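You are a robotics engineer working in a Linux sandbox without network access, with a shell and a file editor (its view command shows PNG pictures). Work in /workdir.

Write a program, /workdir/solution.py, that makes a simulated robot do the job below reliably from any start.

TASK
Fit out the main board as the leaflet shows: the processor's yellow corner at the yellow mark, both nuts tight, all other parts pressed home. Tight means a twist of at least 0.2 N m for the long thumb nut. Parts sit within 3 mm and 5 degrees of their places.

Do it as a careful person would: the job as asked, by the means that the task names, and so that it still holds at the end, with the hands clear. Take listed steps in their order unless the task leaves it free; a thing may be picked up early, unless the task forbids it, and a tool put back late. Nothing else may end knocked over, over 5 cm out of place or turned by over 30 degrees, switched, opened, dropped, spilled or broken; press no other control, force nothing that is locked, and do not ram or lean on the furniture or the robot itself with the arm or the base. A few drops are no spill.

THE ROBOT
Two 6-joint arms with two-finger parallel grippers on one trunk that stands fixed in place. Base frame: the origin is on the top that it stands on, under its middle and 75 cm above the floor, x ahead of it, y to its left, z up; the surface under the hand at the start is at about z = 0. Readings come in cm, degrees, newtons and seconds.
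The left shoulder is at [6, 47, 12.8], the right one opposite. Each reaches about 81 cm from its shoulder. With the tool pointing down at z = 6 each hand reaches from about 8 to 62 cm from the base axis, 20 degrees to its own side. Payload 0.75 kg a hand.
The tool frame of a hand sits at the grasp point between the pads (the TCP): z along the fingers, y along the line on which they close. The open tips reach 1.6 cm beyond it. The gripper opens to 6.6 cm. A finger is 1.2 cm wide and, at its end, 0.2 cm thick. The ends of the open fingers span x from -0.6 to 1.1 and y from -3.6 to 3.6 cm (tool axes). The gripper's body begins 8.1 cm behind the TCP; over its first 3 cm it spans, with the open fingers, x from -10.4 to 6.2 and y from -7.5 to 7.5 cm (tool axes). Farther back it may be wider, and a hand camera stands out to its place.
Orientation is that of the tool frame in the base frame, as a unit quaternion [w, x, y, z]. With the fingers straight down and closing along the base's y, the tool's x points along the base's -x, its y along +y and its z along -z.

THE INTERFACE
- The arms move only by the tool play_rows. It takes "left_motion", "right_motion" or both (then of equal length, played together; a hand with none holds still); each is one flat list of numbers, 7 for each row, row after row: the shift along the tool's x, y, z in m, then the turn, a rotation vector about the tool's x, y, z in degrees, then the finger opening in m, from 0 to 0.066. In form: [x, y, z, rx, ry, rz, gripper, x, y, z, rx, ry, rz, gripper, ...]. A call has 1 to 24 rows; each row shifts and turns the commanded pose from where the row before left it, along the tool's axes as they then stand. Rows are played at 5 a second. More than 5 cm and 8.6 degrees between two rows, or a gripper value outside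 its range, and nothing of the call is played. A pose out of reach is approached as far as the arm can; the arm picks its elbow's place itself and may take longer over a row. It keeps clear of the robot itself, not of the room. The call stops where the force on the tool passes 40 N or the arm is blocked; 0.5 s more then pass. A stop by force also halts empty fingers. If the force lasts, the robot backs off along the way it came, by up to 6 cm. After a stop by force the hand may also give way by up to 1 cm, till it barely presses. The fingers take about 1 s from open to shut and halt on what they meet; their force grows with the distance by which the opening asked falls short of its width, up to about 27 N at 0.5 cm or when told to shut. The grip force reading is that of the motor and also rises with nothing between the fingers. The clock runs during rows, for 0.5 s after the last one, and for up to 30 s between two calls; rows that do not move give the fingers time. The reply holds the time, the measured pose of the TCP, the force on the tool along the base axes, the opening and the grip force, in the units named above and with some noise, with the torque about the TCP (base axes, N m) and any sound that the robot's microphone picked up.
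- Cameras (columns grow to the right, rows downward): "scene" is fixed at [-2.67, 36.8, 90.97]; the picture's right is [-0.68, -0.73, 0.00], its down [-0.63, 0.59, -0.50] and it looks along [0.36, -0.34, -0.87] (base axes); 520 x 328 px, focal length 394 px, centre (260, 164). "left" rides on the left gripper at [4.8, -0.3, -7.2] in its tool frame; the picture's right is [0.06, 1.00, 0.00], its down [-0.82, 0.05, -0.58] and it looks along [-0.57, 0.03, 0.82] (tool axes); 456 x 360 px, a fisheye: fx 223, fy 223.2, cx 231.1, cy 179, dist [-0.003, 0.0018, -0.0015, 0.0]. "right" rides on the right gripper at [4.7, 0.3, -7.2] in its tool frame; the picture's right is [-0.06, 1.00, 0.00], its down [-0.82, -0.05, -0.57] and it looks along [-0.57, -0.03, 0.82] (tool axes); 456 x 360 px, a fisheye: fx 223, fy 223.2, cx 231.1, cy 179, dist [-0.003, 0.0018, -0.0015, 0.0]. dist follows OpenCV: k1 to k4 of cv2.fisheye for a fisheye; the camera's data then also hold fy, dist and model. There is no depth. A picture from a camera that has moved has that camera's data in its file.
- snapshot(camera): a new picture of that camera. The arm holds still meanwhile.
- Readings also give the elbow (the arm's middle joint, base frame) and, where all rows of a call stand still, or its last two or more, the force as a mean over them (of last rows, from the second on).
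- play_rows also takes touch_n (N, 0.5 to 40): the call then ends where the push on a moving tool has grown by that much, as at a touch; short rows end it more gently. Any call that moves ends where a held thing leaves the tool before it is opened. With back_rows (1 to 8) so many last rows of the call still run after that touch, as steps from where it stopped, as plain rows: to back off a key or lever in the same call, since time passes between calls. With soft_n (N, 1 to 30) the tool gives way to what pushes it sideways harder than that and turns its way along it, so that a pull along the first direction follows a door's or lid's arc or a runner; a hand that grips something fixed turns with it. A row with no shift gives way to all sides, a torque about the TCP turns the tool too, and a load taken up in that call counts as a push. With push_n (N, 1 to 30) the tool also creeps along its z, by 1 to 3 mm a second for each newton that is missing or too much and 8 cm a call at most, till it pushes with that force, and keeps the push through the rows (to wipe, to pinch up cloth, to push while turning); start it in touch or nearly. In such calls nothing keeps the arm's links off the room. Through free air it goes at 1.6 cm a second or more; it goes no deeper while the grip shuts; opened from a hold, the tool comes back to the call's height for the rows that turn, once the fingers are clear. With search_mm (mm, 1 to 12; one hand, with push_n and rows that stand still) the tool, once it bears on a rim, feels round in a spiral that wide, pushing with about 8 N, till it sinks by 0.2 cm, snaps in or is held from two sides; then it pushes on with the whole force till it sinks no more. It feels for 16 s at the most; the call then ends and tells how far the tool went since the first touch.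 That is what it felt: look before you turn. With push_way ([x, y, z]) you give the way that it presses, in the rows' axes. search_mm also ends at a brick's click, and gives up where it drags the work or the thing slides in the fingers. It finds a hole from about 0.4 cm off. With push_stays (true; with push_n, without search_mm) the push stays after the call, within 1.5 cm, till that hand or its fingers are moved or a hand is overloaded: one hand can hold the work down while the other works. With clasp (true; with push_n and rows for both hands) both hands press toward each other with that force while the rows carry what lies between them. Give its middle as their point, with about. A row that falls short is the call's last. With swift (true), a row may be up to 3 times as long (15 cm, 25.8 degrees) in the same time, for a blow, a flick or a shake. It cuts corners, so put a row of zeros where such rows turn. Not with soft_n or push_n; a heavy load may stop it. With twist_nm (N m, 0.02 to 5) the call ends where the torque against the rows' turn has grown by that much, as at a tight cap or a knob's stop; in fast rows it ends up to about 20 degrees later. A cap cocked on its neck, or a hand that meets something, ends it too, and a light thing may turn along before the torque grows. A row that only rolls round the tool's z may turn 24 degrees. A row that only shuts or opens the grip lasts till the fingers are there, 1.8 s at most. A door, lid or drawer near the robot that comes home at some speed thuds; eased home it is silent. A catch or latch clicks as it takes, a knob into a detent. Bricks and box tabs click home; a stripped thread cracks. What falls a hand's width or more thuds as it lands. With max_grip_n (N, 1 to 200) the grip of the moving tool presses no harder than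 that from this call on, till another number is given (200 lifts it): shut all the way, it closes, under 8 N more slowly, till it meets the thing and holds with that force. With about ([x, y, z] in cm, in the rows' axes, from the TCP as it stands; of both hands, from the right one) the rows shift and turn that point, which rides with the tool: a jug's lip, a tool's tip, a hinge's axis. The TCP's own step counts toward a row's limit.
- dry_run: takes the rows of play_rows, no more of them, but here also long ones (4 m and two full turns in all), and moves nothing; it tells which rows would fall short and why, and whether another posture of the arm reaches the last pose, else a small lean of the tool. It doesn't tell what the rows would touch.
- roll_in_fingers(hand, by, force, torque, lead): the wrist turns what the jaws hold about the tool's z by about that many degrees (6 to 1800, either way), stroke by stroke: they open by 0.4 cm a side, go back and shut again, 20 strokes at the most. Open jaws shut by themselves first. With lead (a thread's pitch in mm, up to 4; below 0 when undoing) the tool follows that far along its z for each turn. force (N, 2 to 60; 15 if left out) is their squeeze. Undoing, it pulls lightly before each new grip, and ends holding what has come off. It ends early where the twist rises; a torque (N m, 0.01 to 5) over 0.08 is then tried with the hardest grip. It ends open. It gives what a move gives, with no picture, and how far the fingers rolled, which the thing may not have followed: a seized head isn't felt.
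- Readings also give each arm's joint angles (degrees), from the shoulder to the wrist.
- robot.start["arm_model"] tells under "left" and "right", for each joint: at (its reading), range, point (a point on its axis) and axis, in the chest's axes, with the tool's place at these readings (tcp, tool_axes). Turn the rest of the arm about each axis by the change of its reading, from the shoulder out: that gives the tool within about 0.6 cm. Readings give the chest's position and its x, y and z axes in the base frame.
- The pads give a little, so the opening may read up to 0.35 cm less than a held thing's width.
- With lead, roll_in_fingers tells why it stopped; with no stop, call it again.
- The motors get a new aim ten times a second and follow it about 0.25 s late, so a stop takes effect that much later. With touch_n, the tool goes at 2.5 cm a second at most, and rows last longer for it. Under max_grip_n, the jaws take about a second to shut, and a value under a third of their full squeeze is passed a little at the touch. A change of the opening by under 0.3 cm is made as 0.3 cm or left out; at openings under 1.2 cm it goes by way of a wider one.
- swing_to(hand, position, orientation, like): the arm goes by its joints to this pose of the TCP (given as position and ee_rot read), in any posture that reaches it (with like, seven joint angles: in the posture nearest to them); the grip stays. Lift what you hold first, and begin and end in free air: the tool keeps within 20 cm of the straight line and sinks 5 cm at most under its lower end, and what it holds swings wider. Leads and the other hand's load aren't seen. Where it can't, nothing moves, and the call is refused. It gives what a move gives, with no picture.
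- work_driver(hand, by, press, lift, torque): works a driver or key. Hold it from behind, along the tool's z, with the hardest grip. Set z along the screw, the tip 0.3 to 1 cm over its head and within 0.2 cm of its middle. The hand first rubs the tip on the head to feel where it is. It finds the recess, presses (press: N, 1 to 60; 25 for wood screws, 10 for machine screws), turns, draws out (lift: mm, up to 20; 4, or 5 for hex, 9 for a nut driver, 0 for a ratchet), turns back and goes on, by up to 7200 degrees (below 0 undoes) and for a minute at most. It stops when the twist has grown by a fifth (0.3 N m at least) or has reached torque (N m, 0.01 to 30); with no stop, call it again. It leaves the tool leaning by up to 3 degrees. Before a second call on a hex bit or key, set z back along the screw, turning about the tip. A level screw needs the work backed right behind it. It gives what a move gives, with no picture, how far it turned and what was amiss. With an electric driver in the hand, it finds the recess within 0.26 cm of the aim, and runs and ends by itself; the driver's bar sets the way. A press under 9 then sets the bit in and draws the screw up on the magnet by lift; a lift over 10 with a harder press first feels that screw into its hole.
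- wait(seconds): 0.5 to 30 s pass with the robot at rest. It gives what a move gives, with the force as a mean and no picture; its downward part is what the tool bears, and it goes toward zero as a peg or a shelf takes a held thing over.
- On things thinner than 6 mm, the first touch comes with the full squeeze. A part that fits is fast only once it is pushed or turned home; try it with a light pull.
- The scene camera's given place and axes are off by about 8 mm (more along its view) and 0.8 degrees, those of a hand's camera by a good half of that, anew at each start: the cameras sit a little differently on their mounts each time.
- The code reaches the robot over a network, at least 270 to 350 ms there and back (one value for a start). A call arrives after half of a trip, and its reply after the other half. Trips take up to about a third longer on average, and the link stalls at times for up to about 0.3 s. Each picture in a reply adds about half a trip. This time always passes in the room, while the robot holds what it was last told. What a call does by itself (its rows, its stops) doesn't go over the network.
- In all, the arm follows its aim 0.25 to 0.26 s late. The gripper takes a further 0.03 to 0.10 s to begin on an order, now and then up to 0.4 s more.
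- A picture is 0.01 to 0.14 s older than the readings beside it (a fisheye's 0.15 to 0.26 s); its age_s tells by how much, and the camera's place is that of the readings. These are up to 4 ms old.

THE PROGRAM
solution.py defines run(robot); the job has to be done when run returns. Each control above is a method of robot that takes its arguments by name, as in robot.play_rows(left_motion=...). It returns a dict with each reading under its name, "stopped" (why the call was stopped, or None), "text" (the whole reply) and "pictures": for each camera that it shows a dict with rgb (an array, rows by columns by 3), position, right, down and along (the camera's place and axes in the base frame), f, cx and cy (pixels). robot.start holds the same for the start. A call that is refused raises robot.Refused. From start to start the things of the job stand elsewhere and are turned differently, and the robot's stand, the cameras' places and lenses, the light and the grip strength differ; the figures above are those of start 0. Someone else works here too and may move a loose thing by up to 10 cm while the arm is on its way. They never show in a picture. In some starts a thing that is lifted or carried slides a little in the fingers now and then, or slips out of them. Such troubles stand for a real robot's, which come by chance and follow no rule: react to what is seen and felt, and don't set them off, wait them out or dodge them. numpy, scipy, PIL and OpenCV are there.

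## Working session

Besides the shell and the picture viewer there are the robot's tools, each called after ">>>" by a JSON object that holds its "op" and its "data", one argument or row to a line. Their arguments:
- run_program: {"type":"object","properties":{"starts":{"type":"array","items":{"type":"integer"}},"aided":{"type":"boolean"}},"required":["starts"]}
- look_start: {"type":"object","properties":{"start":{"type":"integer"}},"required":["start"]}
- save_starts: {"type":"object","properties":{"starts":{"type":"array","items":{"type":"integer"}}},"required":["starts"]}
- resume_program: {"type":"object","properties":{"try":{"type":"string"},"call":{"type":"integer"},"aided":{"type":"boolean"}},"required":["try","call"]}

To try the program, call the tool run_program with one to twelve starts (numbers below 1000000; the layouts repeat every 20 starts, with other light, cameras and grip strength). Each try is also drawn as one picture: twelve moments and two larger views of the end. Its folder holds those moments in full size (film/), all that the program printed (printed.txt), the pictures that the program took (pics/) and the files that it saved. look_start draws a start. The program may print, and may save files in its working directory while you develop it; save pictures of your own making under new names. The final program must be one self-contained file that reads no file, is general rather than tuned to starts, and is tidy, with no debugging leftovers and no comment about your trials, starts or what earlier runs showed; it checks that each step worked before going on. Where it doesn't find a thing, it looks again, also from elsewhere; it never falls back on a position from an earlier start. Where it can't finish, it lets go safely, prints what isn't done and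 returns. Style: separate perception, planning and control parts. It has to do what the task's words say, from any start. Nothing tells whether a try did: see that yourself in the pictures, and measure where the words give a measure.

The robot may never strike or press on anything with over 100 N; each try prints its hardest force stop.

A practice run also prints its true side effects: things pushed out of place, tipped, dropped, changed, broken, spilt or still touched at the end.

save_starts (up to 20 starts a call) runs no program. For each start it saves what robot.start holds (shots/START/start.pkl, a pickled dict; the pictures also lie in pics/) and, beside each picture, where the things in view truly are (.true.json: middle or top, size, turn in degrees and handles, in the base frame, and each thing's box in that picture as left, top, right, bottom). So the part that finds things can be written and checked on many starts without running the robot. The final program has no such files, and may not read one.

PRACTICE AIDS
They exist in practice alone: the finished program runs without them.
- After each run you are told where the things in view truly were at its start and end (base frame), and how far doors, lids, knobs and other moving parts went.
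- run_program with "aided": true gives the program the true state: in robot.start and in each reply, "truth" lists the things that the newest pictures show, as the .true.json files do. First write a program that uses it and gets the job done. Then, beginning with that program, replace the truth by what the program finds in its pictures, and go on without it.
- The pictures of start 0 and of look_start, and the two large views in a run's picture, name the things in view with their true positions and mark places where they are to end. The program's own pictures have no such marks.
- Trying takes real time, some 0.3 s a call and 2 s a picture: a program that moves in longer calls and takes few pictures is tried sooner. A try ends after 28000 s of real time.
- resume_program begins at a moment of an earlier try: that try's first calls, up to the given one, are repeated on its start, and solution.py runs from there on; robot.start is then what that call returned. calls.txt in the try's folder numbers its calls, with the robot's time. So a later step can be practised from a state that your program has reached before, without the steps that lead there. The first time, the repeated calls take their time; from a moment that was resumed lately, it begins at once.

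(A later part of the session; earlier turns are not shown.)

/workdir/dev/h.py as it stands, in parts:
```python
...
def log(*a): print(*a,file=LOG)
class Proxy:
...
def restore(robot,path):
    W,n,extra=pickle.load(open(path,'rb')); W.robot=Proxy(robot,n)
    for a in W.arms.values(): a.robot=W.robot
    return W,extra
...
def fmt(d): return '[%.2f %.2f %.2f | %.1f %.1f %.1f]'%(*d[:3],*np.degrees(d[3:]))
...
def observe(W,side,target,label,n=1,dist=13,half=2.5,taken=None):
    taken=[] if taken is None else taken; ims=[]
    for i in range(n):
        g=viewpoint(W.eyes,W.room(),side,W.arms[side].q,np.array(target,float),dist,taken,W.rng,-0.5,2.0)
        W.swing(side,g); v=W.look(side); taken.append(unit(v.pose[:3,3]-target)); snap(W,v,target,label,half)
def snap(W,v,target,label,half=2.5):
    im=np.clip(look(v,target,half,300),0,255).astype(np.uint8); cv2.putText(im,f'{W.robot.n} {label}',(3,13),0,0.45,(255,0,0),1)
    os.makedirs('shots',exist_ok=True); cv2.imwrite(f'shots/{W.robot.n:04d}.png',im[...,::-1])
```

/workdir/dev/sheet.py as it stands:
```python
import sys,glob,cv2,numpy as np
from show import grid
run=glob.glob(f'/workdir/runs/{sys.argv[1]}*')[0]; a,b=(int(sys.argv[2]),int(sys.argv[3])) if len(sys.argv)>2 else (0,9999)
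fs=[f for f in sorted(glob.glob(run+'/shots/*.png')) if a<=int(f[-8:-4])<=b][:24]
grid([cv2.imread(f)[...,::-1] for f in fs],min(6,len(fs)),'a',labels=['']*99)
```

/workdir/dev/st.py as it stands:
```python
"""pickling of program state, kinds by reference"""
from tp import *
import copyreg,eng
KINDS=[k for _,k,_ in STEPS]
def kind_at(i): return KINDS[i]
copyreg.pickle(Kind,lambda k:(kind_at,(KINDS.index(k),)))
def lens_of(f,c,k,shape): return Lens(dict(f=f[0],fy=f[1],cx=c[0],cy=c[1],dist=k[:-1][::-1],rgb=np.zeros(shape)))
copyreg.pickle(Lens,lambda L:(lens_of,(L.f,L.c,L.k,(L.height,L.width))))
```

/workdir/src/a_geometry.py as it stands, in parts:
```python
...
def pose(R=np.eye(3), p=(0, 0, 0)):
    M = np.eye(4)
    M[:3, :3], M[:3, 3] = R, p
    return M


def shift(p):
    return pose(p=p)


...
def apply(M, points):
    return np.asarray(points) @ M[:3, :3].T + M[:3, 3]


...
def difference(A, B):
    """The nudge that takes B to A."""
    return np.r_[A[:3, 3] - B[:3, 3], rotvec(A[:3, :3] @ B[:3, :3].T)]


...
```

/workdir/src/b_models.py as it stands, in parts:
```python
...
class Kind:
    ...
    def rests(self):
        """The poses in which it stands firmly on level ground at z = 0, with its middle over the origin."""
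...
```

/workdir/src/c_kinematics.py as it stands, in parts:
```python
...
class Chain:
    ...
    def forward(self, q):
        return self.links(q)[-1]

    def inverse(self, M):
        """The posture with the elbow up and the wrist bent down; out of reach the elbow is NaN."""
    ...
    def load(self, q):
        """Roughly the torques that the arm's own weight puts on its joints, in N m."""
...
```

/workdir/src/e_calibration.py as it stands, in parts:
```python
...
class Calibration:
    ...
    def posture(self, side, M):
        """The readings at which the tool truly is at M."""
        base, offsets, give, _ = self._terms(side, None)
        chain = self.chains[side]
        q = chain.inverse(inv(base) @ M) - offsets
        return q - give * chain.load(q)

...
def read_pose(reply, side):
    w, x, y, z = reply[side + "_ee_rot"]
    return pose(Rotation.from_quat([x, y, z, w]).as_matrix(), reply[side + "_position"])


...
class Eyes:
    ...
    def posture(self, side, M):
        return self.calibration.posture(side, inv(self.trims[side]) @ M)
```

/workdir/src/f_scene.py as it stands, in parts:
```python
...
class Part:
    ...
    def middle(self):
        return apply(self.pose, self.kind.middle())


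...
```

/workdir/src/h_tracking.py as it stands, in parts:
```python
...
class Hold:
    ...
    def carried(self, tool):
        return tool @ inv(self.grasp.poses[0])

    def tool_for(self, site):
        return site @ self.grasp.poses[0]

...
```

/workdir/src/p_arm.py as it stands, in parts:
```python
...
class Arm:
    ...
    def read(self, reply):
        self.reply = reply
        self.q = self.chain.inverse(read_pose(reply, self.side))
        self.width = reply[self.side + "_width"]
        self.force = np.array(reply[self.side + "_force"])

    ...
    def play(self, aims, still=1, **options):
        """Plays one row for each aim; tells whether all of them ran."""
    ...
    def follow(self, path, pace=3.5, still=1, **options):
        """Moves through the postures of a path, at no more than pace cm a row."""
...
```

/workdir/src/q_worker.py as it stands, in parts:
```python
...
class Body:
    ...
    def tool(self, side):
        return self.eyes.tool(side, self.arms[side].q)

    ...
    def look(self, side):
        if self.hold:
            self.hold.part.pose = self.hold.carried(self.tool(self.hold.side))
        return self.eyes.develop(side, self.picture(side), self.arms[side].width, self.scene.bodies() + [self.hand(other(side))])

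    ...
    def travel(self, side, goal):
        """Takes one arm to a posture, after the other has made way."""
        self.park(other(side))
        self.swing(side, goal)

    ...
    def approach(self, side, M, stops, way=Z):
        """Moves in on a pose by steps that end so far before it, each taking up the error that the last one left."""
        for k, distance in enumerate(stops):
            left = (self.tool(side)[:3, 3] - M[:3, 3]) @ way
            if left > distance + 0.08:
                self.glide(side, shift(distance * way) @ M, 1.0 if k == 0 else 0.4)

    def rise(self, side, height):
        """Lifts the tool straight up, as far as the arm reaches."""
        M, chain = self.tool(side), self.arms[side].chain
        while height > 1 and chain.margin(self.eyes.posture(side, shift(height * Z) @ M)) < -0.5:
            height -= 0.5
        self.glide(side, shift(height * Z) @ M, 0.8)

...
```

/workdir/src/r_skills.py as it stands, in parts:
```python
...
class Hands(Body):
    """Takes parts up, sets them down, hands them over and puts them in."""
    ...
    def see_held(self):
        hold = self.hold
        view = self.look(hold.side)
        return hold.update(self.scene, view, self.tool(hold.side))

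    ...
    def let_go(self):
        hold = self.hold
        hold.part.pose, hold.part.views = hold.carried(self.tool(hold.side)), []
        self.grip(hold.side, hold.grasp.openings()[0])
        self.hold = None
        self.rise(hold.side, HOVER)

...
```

View /workdir/start0/pics/000_scene.png

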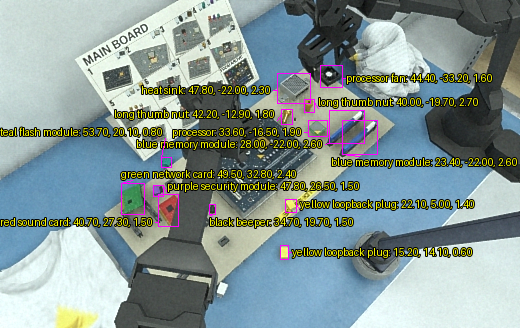

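```bash
cd /workdir; cat runs/010_start0/log.txt | cut -c1-220 | head -150; ls runs/010_start0 runs/013_start0; cat solution.py
```

```text
   [1] play_rows {'right_motion': 7}   right joints allow a turn about the tool's z of: [170.0, -170.0]
   [2] play_rows {'left_motion': 4}   left joints allow a turn about the tool's z of: [220.0, -120.0]
   [4] play_rows {'left_motion': 4}   left joints allow a turn about the tool's z of: [200.0, -140.0]
   [6] play_rows {'left_motion': 16}   left joints allow a turn about the tool's z of: [300.0, -40.0]
   [8] play_rows {'left_motion': 8}   left joints allow a turn about the tool's z of: [250.0, -90.0]
   [10] play_rows {'left_motion': 13}   left joints allow a turn about the tool's z of: [300.0, -40.0]
   [12] play_rows {'left_motion': 8}   left joints allow a turn about the tool's z of: [270.0, -70.0]
   [14] play_rows {'left_motion': 16}   left joints allow a turn about the tool's z of: [170.0, -170.0]
   [16] play_rows {'left_motion': 12}   left joints allow a turn about the tool's z of: [220.0, -120.0]
   [18] play_rows {'left_motion': 13}   left joints allow a turn about the tool's z of: [200.0, -140.0]
   [20] play_rows {'left_motion': 8}   left joints allow a turn about the tool's z of: [190.0, -150.0]
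   [22] play_rows {'left_motion': 15}   left joints allow a turn about the tool's z of: [90.0, -250.0]
   [24] play_rows {'left_motion': 19}   left joints allow a turn about the tool's z of: [170.0, -170.0]
   [25] play_rows {'right_motion': 11}   right joints allow a turn about the tool's z of: [120.0, -230.0]
   [27] play_rows {'right_motion': 13}   right joints allow a turn about the tool's z of: [60.0, -280.0]
   [29] play_rows {'right_motion': 10}   right joints allow a turn about the tool's z of: [20.0, -320.0]
   [31] play_rows {'right_motion': 8}   right joints allow a turn about the tool's z of: [10.0, -340.0]
   [33] play_rows {'right_motion': 4}   right joints allow a turn about the tool's z of: [0.0, -340.0]
   [35] play_rows {'right_motion': 7}   right joints allow a turn about the tool's z of: [0.0, -340.0]
   [37] play_rows {'right_motion': 14}   right joints allow a turn about the tool's z of: [120.0, -230.0]
   [39] play_rows {'right_motion': 24}   right joints allow a turn about the tool's z of: [210.0, -140.0]
CHECKPOINT survey call 40
STEP processor
  40 pick r w3.8 t0 c1.7
   [41] play_rows {'right_motion': 24}   right joints allow a turn about the tool's z of: [50.0, -290.0]
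   [42] play_rows {'right_motion': 4}   right joints allow a turn about the tool's z of: [30.0, -310.0]
  confirm True True located True [-0.01 -0.01 0.01 | -0.8 0.8 -0.0]
   [44] play_rows {'right_motion': 4}   right joints allow a turn about the tool's z of: [30.0, -310.0]
   glide 44 err [-0.01 -0.16 0.06 | 0.1 -0.3 0.2] F [2.4 1.1 5.5]
   [45] play_rows {'right_motion': 3}   right joints allow a turn about the tool's z of: [30.0, -310.0]
   glide 45 err [-0.11 -0.02 -0.15 | -0.1 0.3 0.0] F [-3.8 -3.6  0.7]
   [46] play_rows {'right_motion': 2}   right joints allow a turn about the tool's z of: [30.0, -310.0]
   glide 46 err [0.05 -0.02 -0.02 | -0.2 -0.1 0.0] F [-0.6 -1.   2.5]
   [47] play_rows {'right_motion': 2}   right joints allow a turn about the tool's z of: [30.0, -310.0]
   [48] play_rows {'right_motion': 7}   right joints allow a turn about the tool's z of: [30.0, -310.0]
   glide 48 err [-0.08 -0.11 0.06 | 0.0 0.0 -0.1] F [ 1.4  0.6 -8.5]
  held True sup 0.66 n 241 located True [0.03 0.06 -0.01 | 0.3 0.1 0.1] w 3.69
  49 seat r w3.8 t0 c1.1
   [50] play_rows {'right_motion': 6} stopped in row 6 (right hand): the held thing left the tool; the commanded pose is now the measured one  right joints allow a turn about the tool's z of: [30.0, -320.0] / stopped in 
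TROUBLE the arm was stopped on its way
   [51] play_rows {'right_motion': 2}   right joints allow a turn about the tool's z of: [30.0, -320.0]
   [52] play_rows {'right_motion': 6}   right joints allow a turn about the tool's z of: [30.0, -320.0]
   glide 52 err [0.11 0.14 0.55 | 0.4 -0.4 -0.1] F [-5.  -7.2 -5.3]
STEP beeper
  52 pick l w1.4 t35 c4.0
   [53] play_rows {'right_motion': 19}   right joints allow a turn about the tool's z of: [170.0, -170.0]
   [54] play_rows {'left_motion': 24}   left joints allow a turn about the tool's z of: [60.0, -290.0]
   [55] play_rows {'left_motion': 4}   left joints allow a turn about the tool's z of: [50.0, -300.0]
  confirm True True located True [0.00 -0.00 -0.02 | 4.3 -3.7 0.1]
   [57] play_rows {'left_motion': 3}   left joints allow a turn about the tool's z of: [60.0, -280.0]
   glide 57 err [0.08 -0.03 -0.09 | -0.0 -0.2 0.1] F [ 1.  -0.6  3.9]
   [58] play_rows {'left_motion': 3}   left joints allow a turn about the tool's z of: [60.0, -280.0]
   glide 58 err [-0.01 0.03 0.07 | 0.1 -0.3 0.2] F [ 0.3 -1.1  5.3]
   [59] play_rows {'left_motion': 2}   left joints allow a turn about the tool's z of: [60.0, -280.0]
   glide 59 err [-0.05 -0.04 0.10 | 0.0 0.4 -0.2] F [-0.3 -1.5  4.1]
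   [60] play_rows {'left_motion': 2}   left joints allow a turn about the tool's z of: [60.0, -280.0]
   glide 60 err [0.04 -0.01 0.11 | -0.1 -0.1 -0.1] F [0.8 0.4 3.9]
   [61] play_rows {'left_motion': 2}   left joints allow a turn about the tool's z of: [60.0, -280.0]
   [62] play_rows {'left_motion': 6}   left joints allow a turn about the tool's z of: [50.0, -290.0]
   glide 62 err [0.05 -0.03 -0.04 | 0.2 -0.0 -0.2] F [ 0.7 -0.9 -8.8]
  held True sup 0.78 n 63 located True [0.05 -0.01 0.03 | -2.8 -0.5 -1.7] w 1.27
  63 seat l w1.4 t59lo c2.2
   [64] play_rows {'left_motion': 24}   left joints allow a turn about the tool's z of: [50.0, -290.0]
   [65] play_rows {'left_motion': 2}   left joints allow a turn about the tool's z of: [50.0, -290.0]
  held True sup 0.88 n 49 located True [-0.01 0.00 -0.01 | -0.9 -0.1 -0.1] w 1.27
   [67] play_rows {'left_motion': 2}   left joints allow a turn about the tool's z of: [50.0, -290.0]
   glide 67 err [-0.20 0.14 -0.13 | 0.1 0.2 -0.2] F [-8.   3.9  2.6]
   [68] play_rows {'left_motion': 2}   left joints allow a turn about the tool's z of: [50.0, -290.0]
   glide 68 err [-0.03 0.10 -0.01 | 0.1 0.1 0.2] F [-7.8  5.3  3. ]
CHECKPOINT beeper call 68
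  before [-0.03 0.10 0.84 | 0.1 0.1 0.2]
   [69] play_rows {'left_motion': 3, 'push_n': 10, 'push_way': [0.8593710177924357, 0.0085970120732112, 0.5112802999938563], 'search_mm': 4}   left joints allow a turn about the tool's z of: [40.0, -300.0] / the left too
  after [-0.01 -0.14 0.11 | -1.6 0.6 3.2] [ 2.9  0.3 11.9]
  held True sup 0.73 n 25 located True [-0.12 -0.00 -0.31 | 5.4 6.3 2.7] w 1.23
  seen [0.13 0.25 0.35 | 3.9 -2.5 -3.0]
   [71] play_rows {'left_motion': 2}   left joints allow a turn about the tool's z of: [40.0, -300.0]
   [72] play_rows {'left_motion': 5}   left joints allow a turn about the tool's z of: [50.0, -290.0]
   glide 72 err [-0.20 0.45 -1.16 | 1.7 -0.4 -0.4] F [ 0.9 -1.7 -7.3]
  confirm False True located True [0.00 0.00 0.00 | 0.0 0.0 0.0]
  free [0.13 0.25 0.35 | 3.9 -2.5 -3.0]
STEP chipset cooler
  73 pick l w2.4 t16lo c0.5
   [74] play_rows {'left_motion': 19}   left joints allow a turn about the tool's z of: [180.0, -160.0]
  confirm True True located False [-0.02 -0.01 -0.01 | -0.1 0.1 0.5]
   [76] play_rows {'left_motion': 3}   left joints allow a turn about the tool's z of: [180.0, -160.0]
   glide 76 err [0.15 0.57 -0.26 | 0.4 0.4 0.5] F [ 1.3 -1.3  4.2]
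   [77] play_rows {'left_motion': 3}   left joints allow a turn about the tool's z of: [180.0, -160.0]
   glide 77 err [0.03 0.39 -0.52 | 0.7 0.9 0.3] F [-9.3  7.2  2.2]
   [78] play_rows {'left_motion': 2}   left joints allow a turn about the tool's z of: [180.0, -160.0]
   [79] play_rows {'left_motion': 7}   left joints allow a turn about the tool's z of: [180.0, -160.0]
   glide 79 err [-0.06 -0.09 0.07 | -0.3 -0.2 -0.1] F [ 5.7 -4.2 -7.6]
  held True sup 0.45 n 98 located True [0.22 -0.01 -0.04 | 0.1 22.2 -0.3] w 2.32
  80 seat l w2.4 t36lo c0.9
   [81] play_rows {'left_motion': 8}   left joints allow a turn about the tool's z of: [260.0, -80.0]
  held True sup 0.54 n 100 located True [-0.06 0.01 -0.35 | 0.1 -21.8 0.1] w 2.32
   [83] play_rows {'left_motion': 7}   left joints allow a turn about the tool's z of: [240.0, -110.0]
   glide 83 err [-0.19 -0.15 0.15 | -0.5 -0.3 -0.4] F [-8.4 10.8 -1.6]
   [84] play_rows {'left_motion': 2}   left joints allow a turn about the tool's z of: [240.0, -110.0]
   glide 84 err [-0.00 0.03 0.20 | 0.1 0.1 -0.3] F [-8.  11.4 -0.7]
CHECKPOINT chipset call 84
  before [-0.01 0.04 1.05 | 0.1 0.1 -0.3]
   [85] play_rows {'left_motion': 3, 'push_n': 10, 'push_way': [0.24453476754582282, -0.007784196134957781, 0.9696092789117909], 'search_mm': 4} stopped in row 3 (left hand): it sank and bears again, or is held from two 
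  after [0.00 0.05 0.01 | 0.3 -0.9 -0.5] [ 0.2 -1.3  1.5]
  held True sup 0.40 n 83 located True [0.01 -0.00 -0.06 | 0.0 0.1 0.0] w 2.32
  seen [-0.02 0.01 0.05 | 0.2 -0.9 -0.6]
   [87] play_rows {'left_motion': 2}   left joints allow a turn about the tool's z of: [240.0, -110.0]
   [88] play_rows {'left_motion': 6}   left joints allow a turn about the tool's z of: [230.0, -110.0]
   glide 88 err [-0.11 0.16 -0.23 | 0.3 0.2 0.0] F [ 1.6 -2.4 -6.8]
  confirm True True located True [0.07 -0.01 -0.08 | -0.2 0.1 -0.0]
  free [0.05 0.00 -0.03 | -0.0 -0.8 -0.6]
STEP teal module
  89 pick l w2.2 t2 c3.3
   [90] play_rows {'left_motion': 22}   left joints allow a turn about the tool's z of: [60.0, -280.0]
  confirm True True located True [-0.01 0.02 -0.02 | 1.6 0.4 -0.4]
   [92] play_rows {'left_motion': 3}   left joints allow a turn about the tool's z of: [60.0, -280.0]
   glide 92 err [-0.03 -0.10 -0.09 | -0.3 0.0 -0.1] F [1.4 0.  3.8]
   [93] play_rows {'left_motion': 3}   left joints allow a turn about the tool's z of: [60.0, -280.0]
   glide 93 err [0.02 -0.13 0.10 | -0.0 -0.1 -0.0] F [0.6 0.3 4.6]
   [94] play_rows {'left_motion': 2}   left joints allow a turn about the tool's z of: [60.0, -280.0]
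   glide 94 err [-0.08 -0.06 0.02 | -0.0 -0.1 -0.1] F [ 0.8 -0.3  5.1]
   [95] play_rows {'left_motion': 2}   left joints allow a turn about the tool's z of: [60.0, -280.0]
   [96] play_rows {'left_motion': 7}   left joints allow a turn about the tool's z of: [60.0, -280.0]
   glide 96 err [-0.02 0.08 -0.19 | 0.3 0.3 0.1] F [ 2.4 -2.  -7.3]
  held True sup 0.89 n 54 located True [-0.05 0.01 -0.05 | -0.0 -0.4 0.0] w 2.09
  97 seat l w2.2 t59lo c2.4
   [98] play_rows {'left_motion': 15}   left joints allow a turn about the tool's z of: [60.0, -280.0]
  held True sup 0.89 n 53 located True [-0.03 -0.01 -0.01 | 0.1 -0.4 -0.2] w 2.09
   [100] play_rows {'left_motion': 2}   left joints allow a turn about the tool's z of: [60.0, -280.0]
   glide 100 err [0.05 -0.04 0.06 | 0.1 -0.1 -0.0] F [-8.4  5.3  2.7]
   [101] play_rows {'left_motion': 3}   left joints allow a turn about the tool's z of: [60.0, -290.0]
   glide 101 err [0.03 -0.06 -0.04 | -0.1 0.1 0.1] F [-0.6  0.6  4.2]
CHECKPOINT teal call 101
  before [0.03 -0.06 0.81 | -0.1 0.1 0.1]
   [102] play_rows {'left_motion': 3, 'push_n': 10, 'push_way': [0.8592844100428191, -0.0007385624352186336, 0.5114975632228326], 'search_mm': 4} stopped in row 3 (left hand): it sank and bears again, or is held from two
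  after [0.02 -0.15 0.00 | -1.6 -0.4 0.5] [-3.8  0.2 -0.4]
  held True sup 0.68 n 19 located True [0.02 0.00 0.05 | 0.0 0.9 -0.0] w 2.09
  seen [-0.01 -0.16 0.00 | -0.8 -0.2 0.4]
   [104] play_rows {'left_motion': 2}   left joints allow a turn about the tool's z of: [50.0, -290.0]
   [105] play_rows {'left_motion': 6}   left joints allow a turn about the tool's z of: [60.0, -290.0]
   glide 105 err [-0.14 0.09 -0.18 | 0.1 -0.1 0.3] F [ 1.9 -1.3 -8.3]
  confirm True True located True [0.04 0.03 -0.02 | -1.8 -0.2 4.9]
  free [0.03 -0.13 -0.02 | -2.6 -0.5 5.3]
STEP purple module
  106 pick l w2.2 t0 c3.9
   [107] play_rows {'left_motion': 12}   left joints allow a turn about the tool's z of: [90.0, -260.0]
  confirm True True located True [0.00 0.01 -0.00 | 0.1 0.1 -0.3]
   [109] play_rows {'left_motion': 3}   left joints allow a turn about the tool's z of: [80.0, -260.0]
   glide 109 err [-0.11 0.03 -0.06 | 0.2 0.3 -0.5] F [ 0.7 -1.   4.3]
   [110] play_rows {'left_motion': 3}   left joints allow a turn about the tool's z of: [80.0, -260.0]
   glide 110 err [-0.06 0.05 -0.21 | -0.1 0.1 -0.1] F [ 1.3 -1.3  4.2]
runs/010_start0:
calls.txt
cp_beeper.pkl
cp_chipset.pkl
cp_survey.pkl
cp_teal.pkl
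film
film.png
log.txt
pics
printed.txt
shots
solution.py

runs/013_start0:
calls.txt
film
film.png
log.txt
pics
printed.txt
shots
solution.py
x.pkl
import sys; sys.path.insert(0,'/workdir/dev')
from h import *
def run(robot):
    W,x=restore(robot,'/workdir/runs/010_start0/cp_beeper.pkl'); m=x['move']; hold=W.hold; side='left'; arm=W.arms[side]; c=m.site[:3,3]+[0,0,1.2]
    V=[]; taken=[]; room=W.room(); S,T=W.hand('left'); 
    W.scene.clutter=raise_heights(W.scene.clutter,S,T)
    for i in range(3):
        observe(W,'right',c,'hover',1,14,taken=taken); V.append(CUR['view']); log(V[-1].located,V[-1].pose[:3,3])
    VL=W.look('left')
    p=hold.part; p.pose=hold.carried(W.tool(side)); B=surroundings(W.scene,p)+[W.hand('left')]
    f=fit_pose(V,p.kind.solid,p.pose,B,spread(0.2,15)); log(fmt(difference(p.pose,m.site)),fmt(difference(f.pose,m.site)),f.support)
    pickle.dump((V,VL,p.pose,B,m.site),open('x.pkl','wb'))
```

```bash
cd /workdir; grep -h "search_mm" runs/01[0-3]*/log.txt | cut -c150-900 | head; tail -5 runs/010_start0/log.txt | cut -c1-200; cat runs/010_start0/printed.txt | tail -20 | cut -c1-400; python -c "
import json,glob
for t in json.load(open(glob.glob('shots/0/pics/*scene*.true.json')[0]))['things']: print({k:v for k,v in t.items() if k!='box'})" | cut -c1-250
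```

```text
oints allow a turn about the tool's z of: [40.0, -300.0] / the left tool went since the first touch: [-0.02, -0.03, -0.5]
ped in row 3 (left hand): it sank and bears again, or is held from two sides; the commanded pose is now the measured one  left joints allow a turn about the tool's z of: [240.0, -110.0] / the left tool went since the first touch: [-0.22, 0.25, -0.73] / heard: snap / stopped in row 3 (left hand): it sank and bears again, or is held from two sides; the commanded pose is now the measured one
pped in row 3 (left hand): it sank and bears again, or is held from two sides; the commanded pose is now the measured one  left joints allow a turn about the tool's z of: [50.0, -290.0] / the left tool went since the first touch: [-0.14, 0.0, -0.61] / heard: snap / stopped in row 3 (left hand): it sank and bears again, or is held from two sides; the commanded pose is now the measured one

   [152] play_rows {'left_motion': 24}   left hand out of reach, approached as far as the arm can: row 9 (row 9: the arm would meet the robot's body; short by 1.0 cm and 2.0 degrees) / left joints all
   [153] play_rows {'left_motion': 24}   left hand out of reach, approached as far as the arm can: row 1 (row 1: the arm would meet the robot's body; short by 0.9 cm and 2.0 degrees) / left joints all
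   [154] play_rows {'left_motion': 24}   left hand out of reach, approached as far as the arm can: row 10 (row 10: the arm would meet the robot's body; short by 0.5 cm and 2.0 degrees) / left joints a
   [155] play_rows {'left_motion': 12}   left hand out of reach, approached as far as the arm can: row 10 (row 10: the arm can't take that pose from this posture; short by 0.7 cm and 1.0 degrees) / le
   glide 155 err [-10.09 -2.45 0.91 | 28.7 4.5 -3.1] F [-1.  -1.9 -5.9]
{'name': 'processor', 'centre': [33.6, -16.5, 1.9], 'size': [3.8, 3.8, 0.5], 'yaw': -90.0, 'tilt': 0, 'foot_top_z': [1.6, 2.1]}
{'name': 'heat sink', 'centre': [47.8, -22.0, 2.3], 'size': [12.0, 6.0, 3.0], 'yaw': -90.0, 'tilt': 0, 'foot_top_z': [0.8, 3.8]}
{'name': 'processor fan', 'centre': [44.4, -33.2, 1.6], 'size': [5.4, 5.4, 1.5], 'yaw': 83.0, 'tilt': 0, 'foot_top_z': [0.8, 2.3]}
{'name': 'long thumb nut', 'centre': [42.2, -12.9, 1.8], 'size': [2.3, 2.3, 3.7], 'yaw': 117.0, 'tilt': 80, 'foot_top_z': [0.3, 3.2]}
{'name': 'blue memory module', 'centre': [28.0, -22.0, 2.6], 'size': [13.3, 0.7, 3.3], 'yaw': -90.0, 'tilt': 0, 'foot_top_z': [1.0, 4.3]}
{'name': 'long thumb nut', 'centre': [40.0, -19.7, 2.7], 'size': [2.3, 2.3, 3.7], 'yaw': -90.0, 'tilt': 0, 'foot_top_z': [0.8, 4.5]}
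{'name': 'blue memory module', 'centre': [23.4, -22.0, 2.6], 'size': [13.3, 0.7, 3.3], 'yaw': -90.0, 'tilt': 0, 'foot_top_z': [1.0, 4.3]}
{'name': 'green network card', 'centre': [49.5, 32.8, 2.4], 'size': [1.7, 7.6, 5.4], 'yaw': -168.0, 'tilt': 79, 'foot_top_z': [0.1, 4.8]}
{'name': 'red sound card', 'centre': [40.7, 27.3, 1.5], 'size': [1.7, 7.6, 5.4], 'yaw': 84.0, 'tilt': 87, 'foot_top_z': [0.5, 2.5]}
{'name': 'chipset cooler', 'centre': [54.4, 10.9, 1.1], 'size': [2.4, 2.4, 2.1], 'yaw': 148.0, 'tilt': 0, 'foot_top_z': [0.0, 2.1]}
{'name': 'black beeper', 'centre': [34.7, 19.7, 1.5], 'size': [1.4, 1.4, 2.1], 'yaw': 50.0, 'tilt': 90, 'foot_top_z': [0.7, 2.3]}
{'name': 'orange firmware module', 'centre': [34.6, 32.6, 1.5], 'size': [1.4, 2.2, 2.3], 'yaw': -106.0, 'tilt': 90, 'foot_top_z': [0.8, 2.2]}
{'name': 'purple security module', 'centre': [47.8, 26.5, 1.5], 'size': [1.4, 2.2, 2.3], 'yaw': -114.0, 'tilt': 90, 'foot_top_z': [0.8, 2.2]}
{'name': 'teal flash module', 'centre': [53.7, 20.1, 0.8], 'size': [1.4, 2.2, 2.3], 'yaw': 39.0, 'tilt': 59, 'foot_top_z': [-0.4, 2.0]}
{'name': 'yellow loopback plug', 'centre': [15.2, 14.1, 0.6], 'size': [1.7, 1.2, 3.1], 'yaw': -133.0, 'tilt': 90, 'foot_top_z': [0.0, 1.2]}
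{'name': 'yellow loopback plug', 'centre': [22.1, 5.0, 1.4], 'size': [1.7, 1.2, 3.1], 'yaw': 77.0, 'tilt': 90, 'foot_top_z': [0.8, 2.0]}
```

```bash
cd /workdir; cat dev/ed.py; cat >> src/p_arm.py <<'EOF'

    def halt(self):
        """Makes the measured pose the commanded one again, after a call that has moved the command by itself."""
        for _ in range(3):
            self.aim = self.q.copy()
            if not self.play([self.chain.inverse(shift(0.4 * Z) @ self.chain.forward(self.q))], 0, touch_n=0.5):
                break

    def push(self, force, way, **options):
        """Bears on what lies along a way in the tool's frame; tells whether something snapped home."""
        ran = self.play([], 4, push_n=force, push_way=[float(value) for value in way], **options)
        snapped = any(sound in self.reply["text"].partition("heard")[2] for sound in ("snap", "click"))
        if ran:
            self.halt()
        return snapped
EOF
cat > solution.py <<'EOF'
import sys; sys.path.insert(0,'/workdir/dev')
from h import *
def run(robot):
    W,x=restore(robot,'/workdir/runs/010_start0/cp_beeper.pkl'); m=x['move']; hold=W.hold; side='left'; arm=W.arms[side]
    W.see_held(); log('  seen',fmt(difference(hold.part.pose,m.site)))
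    W.approach(side,hold.tool_for(m.site),(0.75,))
    way=(W.tool(side)[:3,:3].T@-Z).tolist()
    arm.play([],3,push_n=4,push_way=way); log(arm.reply['text'],list(arm.reply)); log(fmt(difference(hold.carried(W.tool(side)),m.site)))
    log(robot.dry_run(left_motion=[0,0,0,0,0,0,0]))
    arm.halt(); log(arm.reply['text']); log(fmt(difference(hold.carried(W.tool(side)),m.site)))
    W.see_held(); log('  seen',fmt(difference(hold.part.pose,m.site)))
    W.rise(side,1.0)
    W.see_held(); log('  seen',fmt(difference(hold.part.pose,m.site)))
    W.approach(side,hold.tool_for(m.site),(1.2,0.85))
    log(arm.push(15,way,search_mm=4)); log(arm.reply['text']); log(fmt(difference(hold.carried(W.tool(side)),m.site)))
    W.see_held(); log('  seen',fmt(difference(hold.part.pose,m.site)))
EOF
```

```text
def sub(f,a,b):
    f='/workdir/src/'+f if not f.startswith('/') else f
    s=open(f).read(); assert s.count(a)>=1,(f,a); open(f,'w').write(s.replace(a,b))
```

>>> {"op": "resume_program", "data": {
  "try": "010_start0",
  "call": 68
}}

```text
start 0: the program ran to its end; ended at 184 s after 12 calls; force stops 0; side effects: mb beeper is still touched; picture: runs/014_start0/film.png
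truly, at the start (base frame, cm): processor middle [33.6, -16.5, 1.9], turned -90.0 degrees; heat sink middle [47.8, -22.0, 2.3], turned -90.0 degrees; processor fan middle [44.4, -33.2, 1.6], turned 83.0 degrees; long thumb nut middle [42.2, -12.9, 1.8], turned 117.0 degrees; blue memory module middle [28.0, -22.0, 2.6], turned -90.0 degrees; long thumb nut middle [40.0, -19.7, 2.7], turned -90.0 degrees; blue memory module middle [23.4, -22.0, 2.6], turned -90.0 degrees; green network card middle [49.5, 32.8, 2.4], turned -168.0 degrees; red sound card middle [40.7, 27.3, 1.5], turned 84.0 degrees; chipset cooler middle [54.4, 10.9, 1.1], turned 148.0 degrees; black beeper middle [34.7, 19.7, 1.5], turned 50.0 degrees; orange firmware module middle [34.6, 32.6, 1.5], turned -106.0 degrees; purple security module middle [47.8, 26.5, 1.5], turned -114.0 degrees; teal flash module middle [53.7, 20.1, 0.8], turned 39.0 degrees; yellow loopback plug middle [15.2, 14.1, 0.6], turned -133.0 degrees; yellow loopback plug middle [22.1, 5.0, 1.4], turned 77.0 degrees
truly, at the end (base frame, cm): processor middle [39.9, -1.5, 3.8], turned -90.0 degrees; heat sink middle [47.8, -22.0, 2.3], turned -90.0 degrees; processor fan middle [44.4, -33.2, 1.6], turned 83.0 degrees; long thumb nut middle [42.2, -12.9, 1.8], turned 117.0 degrees; blue memory module middle [28.0, -22.0, 2.6], turned -90.0 degrees; long thumb nut middle [40.0, -19.7, 2.7], turned -90.0 degrees; blue memory module middle [23.4, -22.0, 2.6], turned -90.0 degrees; green network card middle [49.6, 32.8, 2.4], turned -166.0 degrees; red sound card middle [40.7, 27.3, 1.5], turned 84.0 degrees; chipset cooler middle [54.4, 10.9, 1.1], turned 148.0 degrees; black beeper middle [31.5, 7.6, 4.5], turned 94.0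 degrees; purple security module middle [47.8, 26.5, 1.5], turned -114.0 degrees; teal flash module middle [53.7, 20.1, 0.8], turned 39.0 degrees; yellow loopback plug middle [15.2, 14.1, 0.6], turned -133.0 degrees; yellow loopback plug middle [22.1, 5.0, 1.4], turned 77.0 degrees; white loopback plug middle [18.3, 30.5, 0.6], turned 29.0 degrees
```

```bash
cd /workdir; grep -v "^right_\|^chest\|left_elbow\|joint angles\|ee_rot" runs/014_start0/log.txt | cut -c1-420; cd dev; python sheet.py 014
```

```text
  held True sup 0.66 n 52 located True [-0.02 0.01 0.00 | -0.8 -0.9 -0.2] w 1.27
  seen [-0.03 -0.02 0.84 | -1.0 0.4 1.0]
   [70] play_rows {'left_motion': 3, 'push_n': 4}   
time_s: 156.9
left_position: [33.03, 8.49, 6.99]
left_force: [-9.5, 7.6, 9.6]
left_mean force: [-7.22, 5.85, 6.84]
left_ft_torque: [0.14, -0.11, 0.06]
left_width: 1.27
left_grip_force: 27.1
left joints allow a turn about the tool's z of: [50.0, -300.0]
[-0.05 -0.18 0.62 | -1.5 0.6 0.9]
{'stopped': None, 'text': 'every row is in reach', 'every row is in reach': '', 'pictures': {}}
   [71] play_rows {'left_motion': 1, 'touch_n': 0.5} stopped in row 1 (left hand): the force on the tool changed by as much as was asked; the commanded pose now lies on the row's line, as far along as the tool got  
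time_s: 158.5
left_position: [33.03, 8.48, 7.0]
left_force: [-3.2, 1.2, 1.4]
left_ft_torque: [0.02, -0.16, 0.22]
left_width: 1.27
left_grip_force: 27.1
left joints allow a turn about the tool's z of: [50.0, -290.0]
stopped in row 1 (left hand): the force on the tool changed by as much as was asked; the commanded pose now lies on the row's line, as far along as the tool got
[-0.05 -0.19 0.63 | -1.4 0.8 1.0]
  held True sup 0.91 n 35 located True [-0.00 -0.00 -0.02 | 1.0 0.4 0.6] w 1.27
  seen [-0.05 -0.18 0.66 | -1.2 0.6 -0.3]
   glide 73 err [0.08 -0.01 -0.27 | 0.6 -0.2 0.1] F [ 0.1 -1.2 -7.4]
  held True sup 0.92 n 50 located True [-0.02 0.00 -0.01 | 0.2 2.6 -0.0] w 1.27
  seen [0.08 -0.05 1.38 | 1.7 -1.0 -0.4]
   glide 75 err [0.07 -0.05 -0.10 | 0.5 0.1 -0.3] F [ 1.  -0.3  3.4]
   glide 76 err [-0.03 -0.04 -0.04 | 0.2 -0.2 -0.0] F [ 3.7 -2.3  3.9]
   [77] play_rows {'left_motion': 4, 'push_n': 15, 'search_mm': 4}   the left tool went since the first touch: [-0.06, 0.06, -0.39]
   [78] play_rows {'left_motion': 1, 'touch_n': 0.5} stopped in row 1 (left hand): the force on the tool changed by as much as was asked; the commanded pose now lies on the row's line, as far along as the tool got  
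False
time_s: 183.2
left_position: [33.08, 8.7, 6.49]
left_force: [-3.5, 2.2, 0.3]
left_ft_torque: [0.04, -0.06, 0.23]
left_width: 1.27
left_grip_force: 27.4
left joints allow a turn about the tool's z of: [40.0, -300.0]
stopped in row 1 (left hand): the force on the tool changed by as much as was asked; the commanded pose now lies on the row's line, as far along as the tool got
[-0.01 -0.09 0.24 | -1.7 -0.1 4.1]
  held True sup 0.43 n 27 located True [-0.16 -0.00 -0.11 | 1.0 1.8 0.5] w 1.27
  seen [-0.01 0.03 0.44 | -0.1 -1.0 2.8]
```

View /workdir/v/a.png

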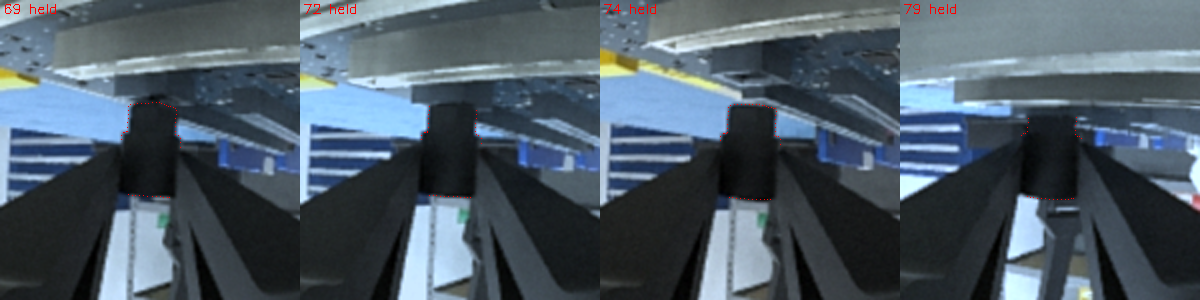

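```bash
cd /workdir; cat > solution.py <<'EOF'
import sys; sys.path.insert(0,'/workdir/dev')
from h import *
def run(robot):
    W,x=restore(robot,'/workdir/runs/010_start0/cp_beeper.pkl'); m=x['move']; hold=W.hold; side='left'; arm=W.arms[side]; part=hold.part
    W.see_held(); log('  seen',fmt(difference(hold.part.pose,m.site)))
    W.rise(side,1.0); W.approach(side,hold.tool_for(m.site),(1.2,0.85))
    way=(W.tool(side)[:3,:3].T@-Z).tolist()
    arm.play([],3,push_n=8,push_way=way,search_mm=4); log(fmt(difference(hold.carried(W.tool(side)),m.site)),arm.force)
    arm.read(W.robot.play_rows(left_motion=[0,0,0,0,0,3,0.0],twist_nm=0.02)); arm.aim=arm.q.copy(); log(fmt(difference(hold.carried(W.tool(side)),m.site)),arm.force)
    W.see_held(); log('  seen',fmt(difference(hold.part.pose,m.site)))
    W.let_go()
    M=read_pose(arm.reply,side); x,y,z,w=Rotation.from_matrix(M[:3,:3]).as_quat(); q0=arm.q.copy()
    arm.read(W.robot.swing_to(hand=side,position=M[:3,3].tolist(),orientation=[w,x,y,z])); log('swing',np.degrees(arm.q-q0),arm.force); arm.aim=q0
    observe(W,side,part.middle(),'free',3,12)
    T=pose(DOWN,apply(m.site,[0,0,2.08]))@shift(-TIP); arm.opening=0.0
    W.travel(side,W.eyes.posture(side,shift(3*Z)@T)); v=W.look(side); snap(W,v,part.middle(),'above')
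    W.approach(side,T,(1.5,0.9))
    for f in (6,10,15,22,30):
        arm.play([],3,push_n=f); log(f,fmt(difference(W.tool(side),T)),arm.force)
        if 'snap' in arm.reply['text']: break
    arm.halt(); W.rise(side,3); arm.opening=6.0; observe(W,side,part.middle(),'end',2,12)
EOF
```

```text
(no output)
```

>>> {"op": "resume_program", "data": {
  "try": "010_start0",
  "call": 68
}}

```text
start 0: the program ran to its end; ended at 222 s after 32 calls; force stops 0; side effects: none; picture: runs/015_start0/film.png
truly, at the start (base frame, cm): processor middle [33.6, -16.5, 1.9], turned -90.0 degrees; heat sink middle [47.8, -22.0, 2.3], turned -90.0 degrees; processor fan middle [44.4, -33.2, 1.6], turned 83.0 degrees; long thumb nut middle [42.2, -12.9, 1.8], turned 117.0 degrees; blue memory module middle [28.0, -22.0, 2.6], turned -90.0 degrees; long thumb nut middle [40.0, -19.7, 2.7], turned -90.0 degrees; blue memory module middle [23.4, -22.0, 2.6], turned -90.0 degrees; green network card middle [49.5, 32.8, 2.4], turned -168.0 degrees; red sound card middle [40.7, 27.3, 1.5], turned 84.0 degrees; chipset cooler middle [54.4, 10.9, 1.1], turned 148.0 degrees; black beeper middle [34.7, 19.7, 1.5], turned 50.0 degrees; orange firmware module middle [34.6, 32.6, 1.5], turned -106.0 degrees; purple security module middle [47.8, 26.5, 1.5], turned -114.0 degrees; teal flash module middle [53.7, 20.1, 0.8], turned 39.0 degrees; yellow loopback plug middle [15.2, 14.1, 0.6], turned -133.0 degrees; yellow loopback plug middle [22.1, 5.0, 1.4], turned 77.0 degrees
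truly, at the end (base frame, cm): processor middle [39.9, -1.6, 3.8], turned -90.0 degrees; heat sink middle [47.8, -22.0, 2.3], turned -90.0 degrees; processor fan middle [44.4, -33.2, 1.6], turned 83.0 degrees; long thumb nut middle [42.2, -12.9, 1.8], turned 117.0 degrees; blue memory module middle [28.0, -22.0, 2.6], turned -90.0 degrees; long thumb nut middle [40.0, -19.7, 2.7], turned -90.0 degrees; blue memory module middle [23.4, -22.0, 2.6], turned -90.0 degrees; green network card middle [49.6, 32.8, 2.4], turned -167.0 degrees; red sound card middle [40.7, 27.3, 1.5], turned 84.0 degrees; chipset cooler middle [54.4, 10.9, 1.1], turned 148.0 degrees; black beeper middle [31.5, 7.5, 4.3], turned 92.0 degrees; orange firmware module middle [34.6, 32.6, 1.5], turned -106.0 degrees; purple security module middle [47.8, 26.5, 1.5], turned -114.0 degrees; teal flash module middle [53.7, 20.1, 0.8], turned 39.0 degrees; yellow loopback plug middle [15.2, 14.1, 0.6], turned -133.0 degrees; yellow loopback plug middle [22.1, 5.0, 1.4], turned 77.0 degrees
```

```bash
cd /workdir; cat runs/015_start0/log.txt | cut -c1-320; cd dev; python sheet.py 015
```

```text
  held True sup 0.66 n 52 located True [-0.02 0.01 0.00 | -0.8 -0.9 -0.2] w 1.27
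  seen [-0.03 -0.02 0.84 | -1.0 0.4 1.0]
   glide 70 err [0.04 -0.05 0.06 | 0.1 0.3 0.1] F [ 0.9 -1.4 -7.5]
   glide 71 err [0.13 0.05 -0.09 | 0.1 0.2 -0.1] F [-8.7  4.8  2.4]
   glide 72 err [-0.05 -0.01 0.03 | 0.2 0.0 -0.1] F [1.7 0.6 3.4]
   [73] play_rows {'left_motion': 3, 'push_n': 8, 'search_mm': 4} stopped in row 3 (left hand): it sank and bears again, or is held from two sides; SYNC  the left tool went since the first touch: [0.09, 0.19, -0.72] / heard: snap
[0.10 -0.00 -0.08 | -1.3 0.3 2.2] [-3.4  1.5  0. ]
   [74] play_rows {'left_motion': 1, 'twist_nm': 0.02}   
[0.10 -0.01 -0.07 | -2.4 -1.2 0.9] [-5.1  2.5  0.5]
  held True sup 0.65 n 29 located False [-0.16 -0.00 0.05 | 4.9 -1.0 2.9] w 1.27
  seen [-0.07 -0.06 0.07 | -3.0 -0.5 -4.8]
   glide 77 err [-0.01 0.03 -0.24 | -0.2 -0.2 -0.3] F [ 0.5 -1.1 -7.5]
   [78] swing_to {'hand': 'left', 'position': [33.05, 8.74, 9.1], 'orientation': [np.float64(0.26289998557961175), np.float64(0.7457163089064274), np.float64(0.4258379994559491), np.float64(-0.4398326754944076)]}   
swing [-0.055  0.242 -0.003  0.237 -0.003  0.003] [ 1.4 -0.6  4.2]
   glide 88 err [0.02 0.03 0.07 | -0.3 -0.2 -0.2] F [ 0.9 -0.4  4.6]
   glide 89 err [-0.01 0.07 -0.13 | 0.1 0.0 -0.1] F [-3.3  5.8  0.6]
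   [90] play_rows {'left_motion': 3, 'push_n': 6}   
6 [-0.01 0.03 0.07 | 0.1 0.1 -0.2] [ 0.1 -0.5  4.9]
   [91] play_rows {'left_motion': 3, 'push_n': 10}   
10 [0.05 -0.10 0.03 | -0.2 -0.2 -0.2] [ 0.2  1.2 17.8]
   [92] play_rows {'left_motion': 3, 'push_n': 15}   
15 [0.05 -0.12 0.03 | -0.2 -0.2 -0.2] [ 0.2  1.5 17.1]
   [93] play_rows {'left_motion': 3, 'push_n': 22}   
22 [0.06 -0.18 0.01 | -0.7 -0.4 -0.3] [-0.7  2.8 25.2]
   [94] play_rows {'left_motion': 3, 'push_n': 30}   
30 [0.03 -0.43 0.05 | -1.5 -0.9 -0.5] [-2.7  3.9 32.6]
   [95] play_rows {'left_motion': 1, 'touch_n': 0.5} stopped in row 1 (left hand): the force on the tool changed by as much as was asked; the commanded pose now lies on the row's line, as far along as the tool got  
   glide 96 err [-0.06 0.01 -0.35 | 0.4 0.2 0.3] F [ 2.9 -2.1 -6.9]
```

View /workdir/v/a.png

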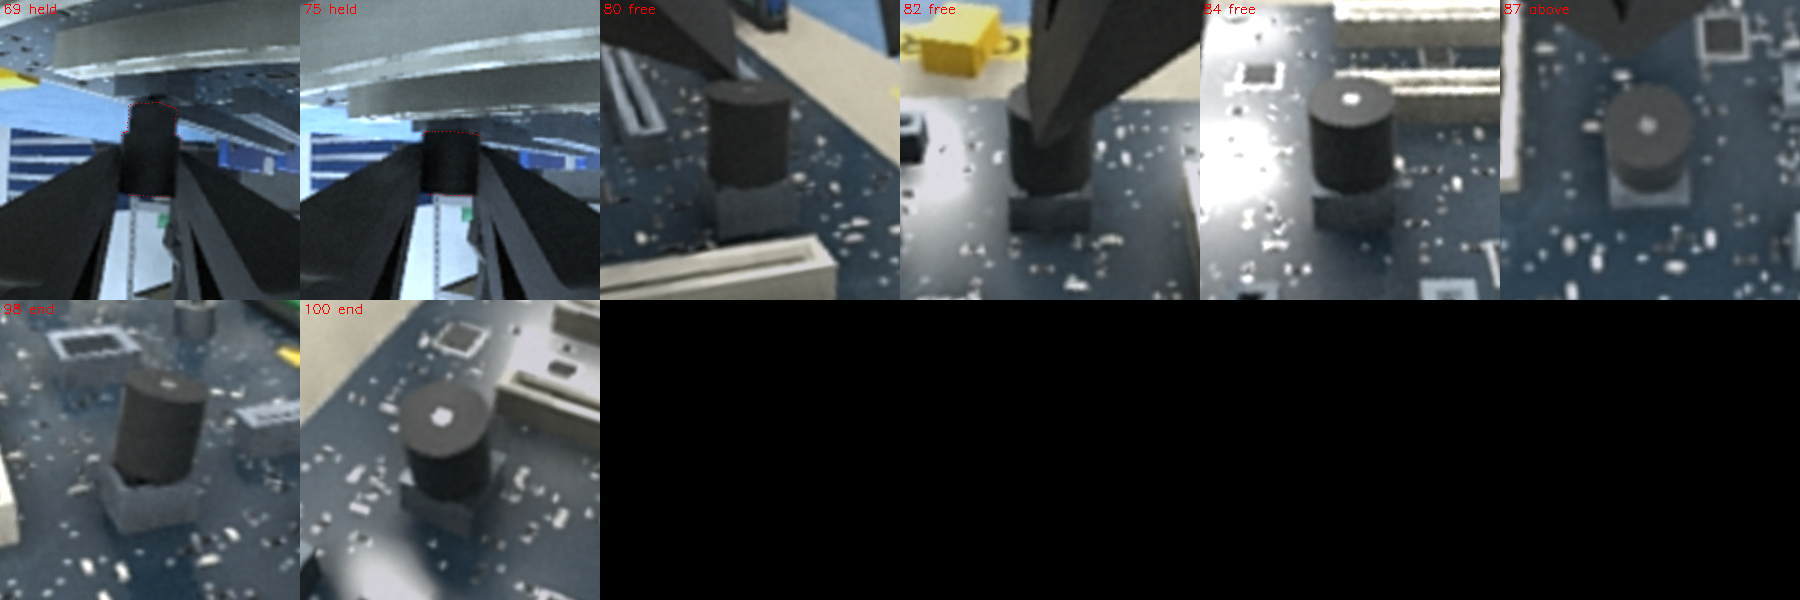

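```bash
cd /workdir; cat > solution.py <<'EOF'
import sys; sys.path.insert(0,'/workdir/dev')
from h import *
def run(robot):
    W=Hands(Proxy(robot)); D=[]; rng=np.random.default_rng(1)
    for side in SIDES:
        arm=W.arms[side]; q0=W.rests[side]
        for i in range(22):
            q=q0+np.radians(rng.uniform(-1,1,6)*[15,10,12,35,25,60]) if i%3==0 else arm.q+np.radians(rng.normal(0,0.8,6))
            arm.follow([q],still=2); r=arm.reply
            D.append((side,arm.aim.copy(),arm.q.copy(),r[side+'_force'],r[side+'_ft_torque'],r.get(side+'_mean force')))
        arm.follow([q0])
    pickle.dump((D,{s:W.arms[s].chain for s in SIDES}),open('k.pkl','wb'))
EOF
```

```text
(no output)
```

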